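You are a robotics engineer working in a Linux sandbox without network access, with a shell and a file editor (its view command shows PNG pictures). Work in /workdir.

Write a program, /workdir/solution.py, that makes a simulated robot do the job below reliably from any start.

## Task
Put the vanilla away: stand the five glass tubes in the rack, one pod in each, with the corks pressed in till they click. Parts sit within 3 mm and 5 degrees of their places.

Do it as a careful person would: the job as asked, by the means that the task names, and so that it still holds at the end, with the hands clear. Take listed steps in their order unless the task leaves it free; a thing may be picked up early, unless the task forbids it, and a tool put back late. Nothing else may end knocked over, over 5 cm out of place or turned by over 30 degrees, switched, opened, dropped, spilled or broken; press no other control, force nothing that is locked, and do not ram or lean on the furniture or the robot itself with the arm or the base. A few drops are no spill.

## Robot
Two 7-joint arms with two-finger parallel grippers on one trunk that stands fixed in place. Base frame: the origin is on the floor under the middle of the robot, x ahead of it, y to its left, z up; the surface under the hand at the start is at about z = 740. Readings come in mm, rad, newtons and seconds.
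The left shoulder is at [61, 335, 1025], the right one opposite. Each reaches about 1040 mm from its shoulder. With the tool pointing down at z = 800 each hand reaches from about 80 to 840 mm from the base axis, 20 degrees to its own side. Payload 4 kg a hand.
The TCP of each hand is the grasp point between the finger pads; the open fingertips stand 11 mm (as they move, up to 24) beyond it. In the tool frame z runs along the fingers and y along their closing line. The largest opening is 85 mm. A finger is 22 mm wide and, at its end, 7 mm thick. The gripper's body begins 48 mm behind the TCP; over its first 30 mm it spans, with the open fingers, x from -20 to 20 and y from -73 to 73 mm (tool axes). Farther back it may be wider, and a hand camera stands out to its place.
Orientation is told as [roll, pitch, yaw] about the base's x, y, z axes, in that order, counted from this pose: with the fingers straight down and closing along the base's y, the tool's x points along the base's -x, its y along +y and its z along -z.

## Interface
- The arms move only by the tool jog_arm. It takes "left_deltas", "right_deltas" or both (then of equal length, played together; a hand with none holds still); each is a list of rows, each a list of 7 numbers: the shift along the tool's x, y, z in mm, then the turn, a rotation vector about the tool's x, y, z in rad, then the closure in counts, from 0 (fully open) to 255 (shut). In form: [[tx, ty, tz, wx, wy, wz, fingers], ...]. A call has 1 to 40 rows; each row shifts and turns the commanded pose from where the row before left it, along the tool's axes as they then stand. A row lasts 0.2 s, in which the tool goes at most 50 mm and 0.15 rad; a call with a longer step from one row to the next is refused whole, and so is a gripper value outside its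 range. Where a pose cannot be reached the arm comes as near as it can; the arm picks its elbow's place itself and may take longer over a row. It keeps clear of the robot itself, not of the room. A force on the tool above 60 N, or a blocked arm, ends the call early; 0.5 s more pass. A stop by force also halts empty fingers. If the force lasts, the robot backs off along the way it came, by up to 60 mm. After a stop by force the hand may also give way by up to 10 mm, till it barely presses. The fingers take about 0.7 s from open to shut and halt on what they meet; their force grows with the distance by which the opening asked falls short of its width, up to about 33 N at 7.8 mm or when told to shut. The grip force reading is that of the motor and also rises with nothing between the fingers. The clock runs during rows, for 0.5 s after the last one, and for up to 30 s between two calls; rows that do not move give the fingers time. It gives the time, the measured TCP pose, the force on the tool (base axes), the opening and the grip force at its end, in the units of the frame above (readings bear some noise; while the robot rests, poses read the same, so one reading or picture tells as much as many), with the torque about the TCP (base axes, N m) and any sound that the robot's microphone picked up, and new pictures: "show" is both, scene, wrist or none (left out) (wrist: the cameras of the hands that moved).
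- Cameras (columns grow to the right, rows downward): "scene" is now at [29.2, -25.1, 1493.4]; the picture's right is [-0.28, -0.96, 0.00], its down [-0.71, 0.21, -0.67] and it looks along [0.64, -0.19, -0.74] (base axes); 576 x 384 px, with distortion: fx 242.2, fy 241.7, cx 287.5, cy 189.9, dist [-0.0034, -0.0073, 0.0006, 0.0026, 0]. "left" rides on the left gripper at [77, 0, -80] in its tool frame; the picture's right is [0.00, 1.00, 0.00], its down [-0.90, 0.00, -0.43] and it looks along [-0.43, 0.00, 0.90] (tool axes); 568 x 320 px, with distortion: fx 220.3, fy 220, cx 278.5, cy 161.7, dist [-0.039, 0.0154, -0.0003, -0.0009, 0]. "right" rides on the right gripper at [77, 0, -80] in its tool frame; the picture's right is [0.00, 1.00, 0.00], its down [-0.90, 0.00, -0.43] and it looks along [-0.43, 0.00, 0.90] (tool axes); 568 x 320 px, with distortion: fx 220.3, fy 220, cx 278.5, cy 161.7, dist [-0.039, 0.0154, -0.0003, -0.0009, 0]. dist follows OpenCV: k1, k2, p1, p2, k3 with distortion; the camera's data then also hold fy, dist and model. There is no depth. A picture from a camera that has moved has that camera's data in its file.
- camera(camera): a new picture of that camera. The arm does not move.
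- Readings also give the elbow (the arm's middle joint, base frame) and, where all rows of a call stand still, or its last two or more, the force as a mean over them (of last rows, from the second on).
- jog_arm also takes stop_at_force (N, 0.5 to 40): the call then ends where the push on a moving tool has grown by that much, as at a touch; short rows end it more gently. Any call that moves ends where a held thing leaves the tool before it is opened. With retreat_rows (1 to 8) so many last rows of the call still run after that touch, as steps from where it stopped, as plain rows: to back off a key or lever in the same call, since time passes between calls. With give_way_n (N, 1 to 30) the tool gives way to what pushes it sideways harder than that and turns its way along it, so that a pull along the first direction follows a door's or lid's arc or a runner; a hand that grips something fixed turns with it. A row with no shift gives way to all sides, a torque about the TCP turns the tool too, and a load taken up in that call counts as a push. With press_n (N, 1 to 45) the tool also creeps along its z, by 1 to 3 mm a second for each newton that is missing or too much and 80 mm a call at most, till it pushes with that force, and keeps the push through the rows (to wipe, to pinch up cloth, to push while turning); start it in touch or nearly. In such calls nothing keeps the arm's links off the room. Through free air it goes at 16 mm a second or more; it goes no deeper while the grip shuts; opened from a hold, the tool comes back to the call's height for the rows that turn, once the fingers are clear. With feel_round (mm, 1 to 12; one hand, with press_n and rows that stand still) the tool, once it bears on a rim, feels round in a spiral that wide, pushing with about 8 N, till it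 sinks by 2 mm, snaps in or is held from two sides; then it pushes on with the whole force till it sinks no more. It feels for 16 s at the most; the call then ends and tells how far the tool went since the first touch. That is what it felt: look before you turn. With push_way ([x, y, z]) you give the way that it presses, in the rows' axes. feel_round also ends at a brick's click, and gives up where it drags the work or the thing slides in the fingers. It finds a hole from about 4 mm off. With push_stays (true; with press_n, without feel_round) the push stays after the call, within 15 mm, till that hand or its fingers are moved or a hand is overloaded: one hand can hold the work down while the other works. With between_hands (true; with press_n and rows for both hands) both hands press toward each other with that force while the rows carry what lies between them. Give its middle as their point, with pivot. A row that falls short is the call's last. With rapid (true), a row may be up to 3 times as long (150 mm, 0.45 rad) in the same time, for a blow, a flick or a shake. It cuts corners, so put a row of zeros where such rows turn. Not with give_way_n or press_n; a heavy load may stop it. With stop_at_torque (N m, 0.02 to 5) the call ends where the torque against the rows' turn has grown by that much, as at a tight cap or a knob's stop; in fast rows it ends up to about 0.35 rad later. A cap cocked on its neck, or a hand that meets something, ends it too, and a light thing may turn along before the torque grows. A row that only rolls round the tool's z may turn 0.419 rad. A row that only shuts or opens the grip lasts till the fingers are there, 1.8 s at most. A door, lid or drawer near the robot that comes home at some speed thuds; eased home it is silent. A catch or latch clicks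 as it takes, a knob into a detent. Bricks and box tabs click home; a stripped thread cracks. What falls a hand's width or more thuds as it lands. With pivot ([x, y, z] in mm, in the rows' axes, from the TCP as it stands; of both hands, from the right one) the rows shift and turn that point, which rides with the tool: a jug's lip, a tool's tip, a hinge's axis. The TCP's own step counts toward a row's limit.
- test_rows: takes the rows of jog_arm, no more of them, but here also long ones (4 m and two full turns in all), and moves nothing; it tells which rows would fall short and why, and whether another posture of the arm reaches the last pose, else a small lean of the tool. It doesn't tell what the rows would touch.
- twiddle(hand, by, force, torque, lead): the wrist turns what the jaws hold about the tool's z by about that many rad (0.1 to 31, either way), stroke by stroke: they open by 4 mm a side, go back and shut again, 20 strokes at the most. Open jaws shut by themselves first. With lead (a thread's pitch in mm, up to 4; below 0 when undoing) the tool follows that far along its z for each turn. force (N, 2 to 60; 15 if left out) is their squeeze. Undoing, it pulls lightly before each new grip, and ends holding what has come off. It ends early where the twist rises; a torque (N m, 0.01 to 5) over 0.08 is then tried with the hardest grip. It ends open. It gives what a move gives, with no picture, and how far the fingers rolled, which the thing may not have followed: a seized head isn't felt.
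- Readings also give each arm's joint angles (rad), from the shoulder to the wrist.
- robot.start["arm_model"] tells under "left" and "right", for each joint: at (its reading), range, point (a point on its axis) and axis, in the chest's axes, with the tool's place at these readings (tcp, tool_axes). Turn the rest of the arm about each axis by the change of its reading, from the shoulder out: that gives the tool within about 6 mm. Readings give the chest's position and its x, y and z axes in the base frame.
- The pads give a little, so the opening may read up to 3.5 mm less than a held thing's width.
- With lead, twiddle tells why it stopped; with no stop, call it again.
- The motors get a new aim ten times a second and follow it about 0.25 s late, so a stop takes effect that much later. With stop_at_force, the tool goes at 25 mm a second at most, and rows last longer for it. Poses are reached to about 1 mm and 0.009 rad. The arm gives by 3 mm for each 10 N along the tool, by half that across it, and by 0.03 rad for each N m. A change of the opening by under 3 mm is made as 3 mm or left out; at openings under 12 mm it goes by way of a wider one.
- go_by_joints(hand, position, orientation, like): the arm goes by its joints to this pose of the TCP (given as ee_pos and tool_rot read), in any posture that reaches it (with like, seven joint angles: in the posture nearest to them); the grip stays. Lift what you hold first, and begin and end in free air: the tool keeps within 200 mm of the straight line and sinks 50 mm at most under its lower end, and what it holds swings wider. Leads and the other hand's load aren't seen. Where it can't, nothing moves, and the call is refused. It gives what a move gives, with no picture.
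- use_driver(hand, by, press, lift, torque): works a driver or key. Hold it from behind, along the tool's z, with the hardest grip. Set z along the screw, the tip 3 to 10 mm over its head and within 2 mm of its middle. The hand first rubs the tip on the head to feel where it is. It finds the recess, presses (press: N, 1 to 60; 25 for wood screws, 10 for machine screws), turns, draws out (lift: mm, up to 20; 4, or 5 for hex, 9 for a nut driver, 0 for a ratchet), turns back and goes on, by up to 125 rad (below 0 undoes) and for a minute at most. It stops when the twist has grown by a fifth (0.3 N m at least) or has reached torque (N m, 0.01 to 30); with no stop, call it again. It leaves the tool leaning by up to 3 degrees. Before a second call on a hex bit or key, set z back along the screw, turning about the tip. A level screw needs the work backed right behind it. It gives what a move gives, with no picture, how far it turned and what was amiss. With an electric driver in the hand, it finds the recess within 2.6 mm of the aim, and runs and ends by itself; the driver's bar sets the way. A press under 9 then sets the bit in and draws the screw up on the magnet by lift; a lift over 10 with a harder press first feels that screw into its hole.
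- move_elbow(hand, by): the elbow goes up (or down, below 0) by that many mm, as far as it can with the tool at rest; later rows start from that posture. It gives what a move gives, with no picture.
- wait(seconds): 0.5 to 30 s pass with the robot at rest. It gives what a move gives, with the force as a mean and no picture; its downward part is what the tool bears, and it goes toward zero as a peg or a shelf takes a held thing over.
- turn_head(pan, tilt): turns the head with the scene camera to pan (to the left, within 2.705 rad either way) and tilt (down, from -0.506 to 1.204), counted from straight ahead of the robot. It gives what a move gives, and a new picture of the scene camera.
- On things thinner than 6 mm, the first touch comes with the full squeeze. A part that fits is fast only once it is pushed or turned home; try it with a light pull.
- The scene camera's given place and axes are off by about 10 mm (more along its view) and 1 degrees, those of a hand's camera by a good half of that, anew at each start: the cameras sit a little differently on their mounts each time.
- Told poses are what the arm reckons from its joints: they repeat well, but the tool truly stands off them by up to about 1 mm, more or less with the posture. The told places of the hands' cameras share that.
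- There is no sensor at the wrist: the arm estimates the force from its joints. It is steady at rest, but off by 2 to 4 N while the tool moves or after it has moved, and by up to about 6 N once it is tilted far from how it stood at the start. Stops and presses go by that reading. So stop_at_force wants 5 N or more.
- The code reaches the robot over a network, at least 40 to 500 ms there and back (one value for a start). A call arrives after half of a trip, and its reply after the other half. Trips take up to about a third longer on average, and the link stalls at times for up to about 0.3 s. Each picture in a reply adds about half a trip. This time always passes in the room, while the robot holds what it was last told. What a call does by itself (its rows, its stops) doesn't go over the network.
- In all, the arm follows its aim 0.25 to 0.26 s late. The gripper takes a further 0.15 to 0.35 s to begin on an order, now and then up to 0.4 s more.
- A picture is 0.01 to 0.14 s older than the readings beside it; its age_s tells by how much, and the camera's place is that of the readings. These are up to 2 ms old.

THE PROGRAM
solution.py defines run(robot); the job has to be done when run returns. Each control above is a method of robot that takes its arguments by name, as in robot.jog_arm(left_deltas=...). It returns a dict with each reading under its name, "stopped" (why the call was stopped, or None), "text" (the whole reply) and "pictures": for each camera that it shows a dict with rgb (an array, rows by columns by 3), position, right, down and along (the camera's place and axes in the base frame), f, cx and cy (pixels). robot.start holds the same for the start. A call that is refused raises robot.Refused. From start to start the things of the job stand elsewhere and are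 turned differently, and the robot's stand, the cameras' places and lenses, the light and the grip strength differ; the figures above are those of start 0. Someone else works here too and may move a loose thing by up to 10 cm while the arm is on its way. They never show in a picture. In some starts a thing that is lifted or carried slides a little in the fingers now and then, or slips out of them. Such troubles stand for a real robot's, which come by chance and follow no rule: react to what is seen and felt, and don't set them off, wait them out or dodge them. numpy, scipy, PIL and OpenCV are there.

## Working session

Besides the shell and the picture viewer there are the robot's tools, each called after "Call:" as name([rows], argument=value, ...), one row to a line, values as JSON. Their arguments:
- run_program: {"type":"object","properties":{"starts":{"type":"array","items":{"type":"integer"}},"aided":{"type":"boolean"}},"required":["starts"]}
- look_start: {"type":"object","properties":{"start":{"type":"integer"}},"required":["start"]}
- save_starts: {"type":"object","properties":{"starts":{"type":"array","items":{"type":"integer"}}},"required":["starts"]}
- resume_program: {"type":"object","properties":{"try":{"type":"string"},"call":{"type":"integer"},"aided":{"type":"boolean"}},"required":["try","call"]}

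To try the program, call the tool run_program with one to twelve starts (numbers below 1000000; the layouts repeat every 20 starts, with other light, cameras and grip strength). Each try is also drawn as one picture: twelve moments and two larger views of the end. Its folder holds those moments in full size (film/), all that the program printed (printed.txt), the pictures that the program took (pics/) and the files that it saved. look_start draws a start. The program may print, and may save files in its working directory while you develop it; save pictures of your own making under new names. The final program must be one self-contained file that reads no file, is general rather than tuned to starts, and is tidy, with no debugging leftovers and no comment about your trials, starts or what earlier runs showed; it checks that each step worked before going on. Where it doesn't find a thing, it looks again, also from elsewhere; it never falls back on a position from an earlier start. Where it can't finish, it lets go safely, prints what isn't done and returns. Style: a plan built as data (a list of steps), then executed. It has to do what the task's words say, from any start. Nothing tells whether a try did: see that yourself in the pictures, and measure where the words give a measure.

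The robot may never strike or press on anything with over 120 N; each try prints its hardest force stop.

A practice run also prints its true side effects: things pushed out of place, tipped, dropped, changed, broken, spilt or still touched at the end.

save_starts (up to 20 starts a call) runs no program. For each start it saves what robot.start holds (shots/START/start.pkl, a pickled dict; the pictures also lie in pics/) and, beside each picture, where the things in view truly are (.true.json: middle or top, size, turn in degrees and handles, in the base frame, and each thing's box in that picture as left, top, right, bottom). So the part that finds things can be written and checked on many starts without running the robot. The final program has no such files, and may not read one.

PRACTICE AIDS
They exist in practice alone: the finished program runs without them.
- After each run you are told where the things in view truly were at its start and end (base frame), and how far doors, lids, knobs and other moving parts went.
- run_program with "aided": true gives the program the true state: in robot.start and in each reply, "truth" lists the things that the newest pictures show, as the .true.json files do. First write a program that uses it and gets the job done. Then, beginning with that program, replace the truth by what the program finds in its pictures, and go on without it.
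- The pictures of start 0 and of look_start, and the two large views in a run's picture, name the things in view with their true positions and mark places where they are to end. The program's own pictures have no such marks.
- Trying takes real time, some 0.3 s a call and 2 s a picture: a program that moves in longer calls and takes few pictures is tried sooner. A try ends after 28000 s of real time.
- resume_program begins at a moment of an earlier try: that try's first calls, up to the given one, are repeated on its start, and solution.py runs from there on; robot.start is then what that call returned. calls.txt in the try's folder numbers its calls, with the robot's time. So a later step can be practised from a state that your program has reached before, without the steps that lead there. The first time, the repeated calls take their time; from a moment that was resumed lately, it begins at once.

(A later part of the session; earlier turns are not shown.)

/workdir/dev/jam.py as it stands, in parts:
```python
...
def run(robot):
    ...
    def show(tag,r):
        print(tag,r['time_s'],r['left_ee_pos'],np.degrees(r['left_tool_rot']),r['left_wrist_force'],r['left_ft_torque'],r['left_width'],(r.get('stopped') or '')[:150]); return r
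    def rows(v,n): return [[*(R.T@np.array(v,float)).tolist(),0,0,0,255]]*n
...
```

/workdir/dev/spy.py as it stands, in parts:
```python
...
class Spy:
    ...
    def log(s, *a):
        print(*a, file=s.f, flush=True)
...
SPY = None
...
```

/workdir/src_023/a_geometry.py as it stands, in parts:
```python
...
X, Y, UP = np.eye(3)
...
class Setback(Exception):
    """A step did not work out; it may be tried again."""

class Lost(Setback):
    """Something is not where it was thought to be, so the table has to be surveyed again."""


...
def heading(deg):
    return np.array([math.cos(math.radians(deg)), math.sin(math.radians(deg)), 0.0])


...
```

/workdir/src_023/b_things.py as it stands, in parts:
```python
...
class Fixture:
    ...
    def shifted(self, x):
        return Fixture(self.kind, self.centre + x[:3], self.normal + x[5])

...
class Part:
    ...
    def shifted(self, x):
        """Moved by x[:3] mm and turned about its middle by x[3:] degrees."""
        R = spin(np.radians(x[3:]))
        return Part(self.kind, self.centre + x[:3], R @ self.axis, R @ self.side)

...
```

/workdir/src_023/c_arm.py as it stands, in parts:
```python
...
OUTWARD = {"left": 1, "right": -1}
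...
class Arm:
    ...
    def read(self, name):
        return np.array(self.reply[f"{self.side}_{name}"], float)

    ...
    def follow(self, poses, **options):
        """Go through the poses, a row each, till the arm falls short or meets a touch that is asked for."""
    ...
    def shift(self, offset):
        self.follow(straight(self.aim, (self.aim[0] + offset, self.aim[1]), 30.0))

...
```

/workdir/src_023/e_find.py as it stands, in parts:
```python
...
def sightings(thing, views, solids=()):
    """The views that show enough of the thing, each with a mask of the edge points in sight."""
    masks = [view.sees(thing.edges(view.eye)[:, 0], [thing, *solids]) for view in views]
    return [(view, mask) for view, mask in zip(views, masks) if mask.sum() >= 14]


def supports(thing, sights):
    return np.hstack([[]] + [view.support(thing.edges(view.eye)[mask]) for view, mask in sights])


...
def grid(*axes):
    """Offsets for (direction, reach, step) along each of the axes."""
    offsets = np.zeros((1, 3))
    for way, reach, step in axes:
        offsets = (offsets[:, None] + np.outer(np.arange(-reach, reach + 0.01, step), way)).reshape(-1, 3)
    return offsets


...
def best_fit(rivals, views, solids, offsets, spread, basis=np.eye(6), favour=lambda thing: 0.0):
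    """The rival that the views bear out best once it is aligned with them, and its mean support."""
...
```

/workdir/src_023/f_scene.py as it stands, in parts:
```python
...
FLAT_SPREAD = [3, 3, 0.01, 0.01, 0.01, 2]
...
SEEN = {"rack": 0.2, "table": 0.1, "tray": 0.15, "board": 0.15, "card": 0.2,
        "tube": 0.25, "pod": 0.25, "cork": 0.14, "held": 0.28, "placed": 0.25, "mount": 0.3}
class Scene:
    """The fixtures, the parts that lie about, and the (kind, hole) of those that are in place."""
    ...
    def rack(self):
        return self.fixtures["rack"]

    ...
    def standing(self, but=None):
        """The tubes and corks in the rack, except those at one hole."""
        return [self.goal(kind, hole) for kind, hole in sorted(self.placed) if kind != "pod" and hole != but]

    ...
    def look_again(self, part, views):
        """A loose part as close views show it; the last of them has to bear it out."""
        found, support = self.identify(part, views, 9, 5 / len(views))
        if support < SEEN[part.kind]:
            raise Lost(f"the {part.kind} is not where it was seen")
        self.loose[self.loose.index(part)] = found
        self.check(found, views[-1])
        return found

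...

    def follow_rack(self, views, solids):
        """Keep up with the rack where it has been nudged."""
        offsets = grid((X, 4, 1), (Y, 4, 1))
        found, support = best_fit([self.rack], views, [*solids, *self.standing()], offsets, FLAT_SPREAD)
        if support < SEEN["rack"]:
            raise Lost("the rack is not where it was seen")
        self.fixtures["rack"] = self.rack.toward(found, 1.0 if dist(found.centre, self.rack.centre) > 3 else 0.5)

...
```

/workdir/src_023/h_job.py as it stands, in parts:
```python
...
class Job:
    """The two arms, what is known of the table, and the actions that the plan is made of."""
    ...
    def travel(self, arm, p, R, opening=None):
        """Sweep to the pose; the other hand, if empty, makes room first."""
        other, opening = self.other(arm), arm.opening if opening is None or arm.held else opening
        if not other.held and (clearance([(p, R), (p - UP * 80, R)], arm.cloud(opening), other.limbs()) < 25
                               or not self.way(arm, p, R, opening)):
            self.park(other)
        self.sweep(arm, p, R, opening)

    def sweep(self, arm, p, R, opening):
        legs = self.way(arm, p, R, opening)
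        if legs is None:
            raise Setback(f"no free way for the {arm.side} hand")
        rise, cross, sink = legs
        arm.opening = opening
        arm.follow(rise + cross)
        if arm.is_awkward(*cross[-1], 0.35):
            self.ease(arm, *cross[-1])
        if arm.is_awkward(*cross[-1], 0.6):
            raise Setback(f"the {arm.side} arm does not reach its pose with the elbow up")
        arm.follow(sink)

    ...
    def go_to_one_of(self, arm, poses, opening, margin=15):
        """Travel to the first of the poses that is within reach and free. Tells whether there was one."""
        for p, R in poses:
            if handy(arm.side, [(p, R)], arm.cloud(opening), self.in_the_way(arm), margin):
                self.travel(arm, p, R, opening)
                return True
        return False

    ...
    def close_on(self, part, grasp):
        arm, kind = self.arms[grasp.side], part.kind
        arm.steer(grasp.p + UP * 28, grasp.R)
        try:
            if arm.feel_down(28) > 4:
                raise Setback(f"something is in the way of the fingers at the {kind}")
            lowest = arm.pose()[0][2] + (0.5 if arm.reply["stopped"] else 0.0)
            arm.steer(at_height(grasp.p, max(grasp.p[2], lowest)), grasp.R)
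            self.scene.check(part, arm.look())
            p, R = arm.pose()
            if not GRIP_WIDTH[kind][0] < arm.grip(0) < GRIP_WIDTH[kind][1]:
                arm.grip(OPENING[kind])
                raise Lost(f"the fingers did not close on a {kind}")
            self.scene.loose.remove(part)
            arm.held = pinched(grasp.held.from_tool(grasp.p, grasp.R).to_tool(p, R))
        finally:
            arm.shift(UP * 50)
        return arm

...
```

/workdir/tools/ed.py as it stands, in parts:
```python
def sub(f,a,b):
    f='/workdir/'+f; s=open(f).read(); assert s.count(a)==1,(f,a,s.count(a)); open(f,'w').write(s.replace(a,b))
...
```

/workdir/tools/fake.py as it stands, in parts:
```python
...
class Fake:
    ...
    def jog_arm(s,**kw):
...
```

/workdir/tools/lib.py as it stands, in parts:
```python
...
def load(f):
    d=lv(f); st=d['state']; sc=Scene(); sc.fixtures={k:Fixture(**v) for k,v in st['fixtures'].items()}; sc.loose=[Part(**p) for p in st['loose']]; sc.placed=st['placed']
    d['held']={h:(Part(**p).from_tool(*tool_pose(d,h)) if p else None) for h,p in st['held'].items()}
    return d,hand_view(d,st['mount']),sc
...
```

```bash
cd /workdir; cat > /tmp/e1.py <<'EOF'
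exec(open('/workdir/tools/ed.py').read())
sub('src/f_scene.py', '''        """A loose part as close views show it; the last of them has to bear it out."""
        found, support''', '''        """A loose part as close views show it; the last of them has to bear it out, and the rack's place too."""
        self.check_rack(views[-1])
        found, support''')
sub('src/f_scene.py', '''    def follow_rack(self, views, solids):''', '''    def check_rack(self, view):
        """Make sure that the rack still stands where it was found, if the view shows enough of it."""
        if len(supports(self.rack, sightings(self.rack, [view], self.standing()))) >= 40:
            offsets = grid((X, 3, 1), (Y, 3, 1))
            if best_fit([self.rack], [view], self.standing(), offsets, FLAT_SPREAD)[1] < SEEN["rack"]:
                raise Lost("the rack has been moved")

    def follow_rack(self, views, solids):''')
sub('src/h_job.py', '''raise Setback(f"something is in the way of the fingers at the {kind}")''', '''raise Lost(f"something is in the way of the fingers at the {kind}")''')
EOF
python /tmp/e1.py; cat tools/lib.py | head -60; d=runs/023_start104; sed -n 66,140p $d/calls.txt | tr '\n' ';' | cut -c1-2500
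```

```text
import sys,glob,json,time,os; sys.path.insert(0,'/workdir/tools')
from vv import *
for _f in sorted(glob.glob('/workdir/src/[a-w]_*.py')): exec(compile(open(_f).read(),_f,'exec'))
np.set_printoptions(suppress=True,precision=2,linewidth=200)
RUNS=[2,3,4,5,7,8,9,10,11,12,13]
def files(n,pat): return sorted(glob.glob(f'/workdir/runs/008_start{n}/v*_{pat}.pkl'))
def true_rack(d):
    t=[t for t in d['truth'] if t['name']=='tube rack'][0]; return Fixture('rack',at_height(t['centre'],TABLE),t['yaw']+90)
def draw(view,edges_list,scale=3,crop=None,gain=None):
    im=view.rgb.copy(); 
    if crop is not None: x0,y0,x1,y1=crop; im=im[y0:y1,x0:x1]
    else: x0=y0=0
    if gain is None: gain=min(2.5,230/np.percentile(im,98))
    im=cv2.resize(np.clip(im*gain,0,255).astype(np.uint8),None,fx=scale,fy=scale,interpolation=cv2.INTER_CUBIC)
    for e,col in edges_list:
        for p in view.project(e[:,0] if e.ndim==3 else e):
            q=(p-[x0,y0]+.5)*scale-.5
            if np.abs(q).max()<5000: cv2.circle(im,(int(round(q[0]*8)),int(round(q[1]*8))),9,col,-1,cv2.LINE_AA,3)
    return im
def around(view,P,r):
    u,v=view.project(np.array(P,float)); u=int(np.clip(u,r,view.size[0]-r)); v=int(np.clip(v,r,view.size[1]-r)); return (u-r,v-r,u+r,v+r)
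def tool_pose(d,side):
    r=d['readings']; return np.array(r[side+'_ee_pos']),Rotation.from_euler('xyz',r[side+'_tool_rot']).as_matrix()@TOOL_AT_REST
def mounts(): return pickle.load(open('/workdir/out/mounts.pkl','rb'))
def plane_img(v,o,u,w,ur,wr,res):
    a=np.arange(ur[0],ur[1],res); b=np.arange(wr[0],wr[1],res)
    return lookup(v.rgb,v.project(np.array(o,float)+a[None,:,None]*u+b[:,None,None]*w))
def gridded(im,ur,vr,res,step=10,gain=None):
    if gain is None: gain=230/np.percentile(im,99)
    im=np.ascontiguousarray(np.clip(im*gain,0,255).astype(np.uint8))
    for u in range(int(np.ceil(ur[0]/step))*step,int(np.ceil(ur[1])),step):
        x=int(round((u-ur[0])/res)); im[:,x:x+1][::4]=(0,255,255); cv2.putText(im,str(u),(x+1,10),0,0.36,(255,255,0))
    for v in range(int(np.ceil(vr[0]/step))*step,int(np.ceil(vr[1])),step):
        y=int(round((v-vr[0])/res)); im[y:y+1,::4]=(0,255,255); cv2.putText(im,str(v),(1,y-1),0,0.36,(255,255,0))
    return im
def hand_view(d,mount=np.zeros(6)):
    return View(d['pic'],d['cam'],tool_pose(d,d['cam']),d['readings'][d['cam']+'_width'],mount)
KIND = {'glass tube': 'tube', 'whole vanilla pod': 'pod', 'cork stopper': 'cork'}
def true_parts(d,kind=None):
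    out=[]
    for t in d['truth']:
        k=KIND.get(t['name'])
        if k and kind in (None,k):
            c=np.array(t['centre']); a=math.radians(t['tilt']); c[2]=np.mean(t['foot_top_z']); out.append((k,c,heading(t['yaw']+90)*math.sin(a)+UP*math.cos(a),t))
    return out
def tp(P):
    k,c,a,t=P; return Part.resting(k,c,t['yaw']+90,t['tilt'])
def fit_part(P,views,spread,reaches=(3,3,2,2,1.2,1.2,.8,.8)):
    seen=[v.sees(P.edges(v.eye)[:,0],[P]) for v in views]
    x=align(views,lambda x:[P.shifted(x).edges(v.eye)[s] for v,s in zip(views,seen)],spread,reaches); Q=P.shifted(x)
    return Q,x,[float(v.support(Q.edges(v.eye)[s]).mean()) for v,s in zip(views,seen)]
def rfiles(run,pat='*'): return sorted(glob.glob(f'/workdir/runs/{run}/v{pat}.pkl'))
def load(f):
    d=lv(f); st=d['state']; sc=Scene(); sc.fixtures={k:Fixture(**v) for k,v in st['fixtures'].items()}; sc.loose=[Part(**p) for p in st['loose']]; sc.placed=st['placed']
    d['held']={h:(Part(**p).from_tool(*tool_pose(d,h)) if p else None) for h,p in st['held'].items()}
    return d,hand_view(d,st['mount']),sc
def seen_edges(t,v,solids=()):
    e=t.edges(v.eye); return e[v.sees(e[:,0],[t,*solids])]
66 102.0 s jog_arm;67 102.7 s jog_arm;68 102.8 s camera;69 106.3 s jog_arm;70 107.1 s jog_arm;71 107.9 s jog_arm;72 108.0 s camera;73 113.0 s jog_arm;74 113.8 s jog_arm;75 113.9 s camera;76 117.2 s jog_arm;77 118.4 s jog_arm;78 119.2 s jog_arm;79 119.2 s camera;80 123.8 s jog_arm;81 125.1 s jog_arm;82 127.4 s go_by_joints;83 129.7 s go_by_joints;84 132.0 s go_by_joints;85 134.2 s go_by_joints;86 136.6 s go_by_joints;87 137.7 s jog_arm;88 142.4 s jog_arm;89 143.9 s jog_arm;90 144.7 s jog_arm;91 144.8 s camera;92 148.3 s jog_arm;93 149.1 s jog_arm;94 149.8 s jog_arm;95 149.9 s camera;96 155.0 s jog_arm;97 155.8 s jog_arm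;98 155.8 s camera;99 159.3 s jog_arm;100 161.2 s jog_arm;101 163.2 s go_by_joints;102 165.2 s go_by_joints;103 166.7 s jog_arm;104 167.8 s jog_arm;105 168.6 s jog_arm;106 168.7 s camera;107 172.2 s jog_arm;108 204.7 s jog_arm;109 206.3 s jog_arm;110 206.3 s camera;111 208.2 s jog_arm;112 209.0 s jog_arm;113 209.1 s camera;114 211.1 s jog_arm;115 212.8 s jog_arm;116 213.7 s jog_arm;117 214.7 s jog_arm;118 215.7 s jog_arm;119 216.5 s jog_arm;120 216.6 s camera;121 217.8 s jog_arm;122 218.8 s jog_arm;123 224.1 s jog_arm;124 224.9 s jog_arm;125 229.3 s jog_arm;126 230.0 s jog_arm;127 230.1 s camera;128 231.0 s jog_arm;129 231.0 s camera;130 234.9 s jog_arm;131 235.7 s jog_arm;132 235.8 s camera;133 238.2 s jog_arm;134 239.8 s jog_arm;135 239.8 s camera;136 241.9 s jog_arm;137 243.1 s jog_arm;138 244.9 s go_by_joints;139 248.8 s jog_arm;140 249.8 s jog_arm;
```

```bash
cd /workdir; python - <<'EOF'
import glob,json,numpy as np
F=sorted(glob.glob('runs/023_start104/pics/*.json'))
for f in F[20:52]:
    j=json.load(open(f)); print(f.split('/')[-1], np.round(j['position']).tolist(), np.round(j['along'],2).tolist())
EOF
grep -c camera runs/023_start104/calls.txt; grep camera runs/023_start104/calls.txt | sed -n 19,50p | tr '\n' ';'
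```

```text
116_right.json [520.0, 84.0, 1038.0] [0.46, -0.18, -0.87]
120_right.json [599.0, -11.0, 1043.0] [-0.05, 0.44, -0.9]
130_right.json [522.0, -36.0, 984.0] [0.36, 0.44, -0.82]
135_left.json [690.0, 233.0, 962.0] [-0.43, 0.0, -0.9]
138_left.json [710.0, 370.0, 929.0] [-0.43, -0.0, -0.9]
146_left.json [710.0, 370.0, 860.0] [-0.43, -0.01, -0.9]
154_right.json [457.0, -140.0, 1034.0] [0.72, 0.09, -0.69]
156_left.json [544.0, 50.0, 1034.0] [0.57, -0.7, -0.43]
159_left.json [430.0, 350.0, 1151.0] [-0.01, -0.0, -1.0]
162_left.json [430.0, 130.0, 1152.0] [-0.01, -0.0, -1.0]
185_left.json [452.0, 298.0, 1150.0] [-0.0, -0.0, -1.0]
202_left.json [469.0, 352.0, 1149.0] [-0.0, -0.0, -1.0]
210_left.json [469.0, 132.0, 1150.0] [-0.01, 0.0, -1.0]
213_left.json [719.0, 132.0, 1150.0] [-0.01, 0.0, -1.0]
216_left.json [719.0, 352.0, 1150.0] [-0.01, 0.0, -1.0]
219_left.json [719.0, 532.0, 1150.0] [-0.01, 0.0, -1.0]
226_left.json [469.0, 532.0, 1150.0] [-0.01, 0.0, -1.0]
229_right.json [468.0, -307.0, 1086.0] [-0.01, 0.0, -1.0]
232_right.json [468.0, -87.0, 1085.0] [-0.01, 0.0, -1.0]
236_right.json [718.0, -87.0, 1086.0] [-0.01, -0.0, -1.0]
239_right.json [719.0, -307.0, 1086.0] [-0.01, 0.0, -1.0]
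242_right.json [718.0, -487.0, 1086.0] [-0.01, 0.0, -1.0]
245_right.json [468.0, -487.0, 1085.0] [-0.01, 0.0, -1.0]
250_right.json [387.0, -132.0, 1034.0] [0.71, 0.09, -0.69]
252_left.json [486.0, 65.0, 1033.0] [0.44, -0.79, -0.43]
263_right.json [388.0, -131.0, 1034.0] [0.72, 0.09, -0.69]
266_left.json [692.0, 288.0, 963.0] [-0.42, 0.0, -0.91]
269_left.json [711.0, 426.0, 931.0] [-0.43, 0.0, -0.9]
275_left.json [709.0, 425.0, 860.0] [-0.44, 0.0, -0.9]
283_right.json [392.0, -84.0, 1034.0] [0.71, 0.09, -0.69]
285_left.json [476.0, 104.0, 1032.0] [0.57, -0.7, -0.43]
294_right.json [392.0, -84.0, 1034.0] [0.71, 0.09, -0.69]
132
98 155.8 s camera;106 168.7 s camera;110 206.3 s camera;113 209.1 s camera;120 216.6 s camera;127 230.1 s camera;129 231.0 s camera;132 235.8 s camera;135 239.8 s camera;142 250.7 s camera;148 259.8 s camera;155 271.0 s camera;158 275.3 s camera;161 277.9 s camera;164 280.4 s camera;170 287.5 s camera;173 293.1 s camera;176 296.1 s camera;179 298.8 s camera;182 302.9 s camera;185 305.2 s camera;188 307.9 s camera;192 347.4 s camera;194 349.1 s camera;204 361.6 s camera;207 366.8 s camera;210 369.6 s camera;216 376.2 s camera;223 386.6 s camera;225 387.5 s camera;234 399.4 s camera;238 406.6 s camera;
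```

```bash
cd /workdir; cat > /tmp/e2.py <<'EOF'
exec(open('/workdir/tools/ed.py').read())
sub('src/a_geometry.py', '''class Lost(Setback):''', '''class Hindered(Setback):
    """An arm does not get to a pose; another pose may do as well."""


class Lost(Setback):''')
sub('src/h_job.py', 'raise Setback(f"no free way for', 'raise Hindered(f"no free way for')
sub('src/h_job.py', 'raise Setback(f"the {arm.side} arm does not reach its pose with', 'raise Hindered(f"the {arm.side} arm does not reach its pose with')
sub('src/h_job.py', '''                self.travel(arm, p, R, opening)
                return True
        return False''', '''                with suppress(Hindered):
                    self.travel(arm, p, R, opening)
                    return True
        return False''')
EOF
python /tmp/e2.py
cp dev/spy.py dev/spy_plain.py
cat > dev/inject.py <<'EOF'
# ---- fault injection (development only)
import os
_START = int(''.join(c for c in os.getcwd().split('start')[-1] if c.isdigit()) or 0)
_rng = None; _fired = set()
def once(key):
    if key in _fired: return False
    _fired.add(key); SPY.log('INJECT', key); print('   inject', key); return True
_hi = Hindered.__init__
def _hinit(self, *a): SPY.log('HINDERED', *a); _hi(self, *a)
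Hindered.__init__ = _hinit
_put = Job.put
def put(self, kind, hole):
    global _rng
    _rng = _rng or np.random.default_rng(int(abs(SPY.start['left_ee_pos'][0]) * 10))
    if (kind, hole) in (('tube', 1), ('cork', 3)) and once(('rack belief', kind)):
        d = heading(_rng.uniform(0, 360)) * _rng.uniform(30, 80)
        self.scene.fixtures['rack'] = self.scene.rack.shifted([d[0] / 2, d[1], 0, 0, 0, 0]); SPY.log('shift', d)
    return _put(self, kind, hole)
Job.put = put
_fr = Scene.follow_rack
def follow_rack(self, *a):
    if SPY.step in ('stand a tube in hole 1', 'stand a tube in hole 4', 'put a pod in tube 3') and once(('lost while holding', SPY.step)): raise Lost('injected')
    return _fr(self, *a)
Scene.follow_rack = follow_rack
def drop(arm, opening):
    c = round(255 * (1 - opening / 85))
    arm.robot.jog_arm(**{arm.side + '_deltas': [[0] * 6 + [c]]})
    arm.follow([arm.aim])
_co = Job.close_on
def close_on(self, part, grasp):
    arm = _co(self, part, grasp)
    if SPY.step == 'stand a tube in hole 3' and once('tube drop'): drop(arm, 34)
    if SPY.step == 'put a pod in tube 4' and once('pod drop'):
        arm.shift(UP * 60 - Y * OUTWARD[arm.side] * _rng.uniform(0, 120)); drop(arm, 25)
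    return arm
Job.close_on = close_on
EOF
cat dev/spy_plain.py dev/inject.py > dev/spy.py; ./build.sh dev; (python tools/dry.py 0 4 2>&1 | cut -c1-120)
```

```text
1648 /workdir/solution.py
All five tubes are filled and corked.
0 sim 581 cpu 31 joints 32 [-7,0,1.1] tl t90 sw45 q6=-1.5 [-7,0,1.0] tl t90 sw45 q6=-1.6 [-7,0,1.0] tl t90 sw45 q6=-1.7 
All five tubes are filled and corked.
4 sim 623 cpu 28 joints 38 [0,0,1.1] tl t90 sw45 q6=-1.3 [0,0,1.1] tl t90 sw45 q6=-1.2 [0,0,1.0] tl t90 sw45 q6=-1.1 [0,
```

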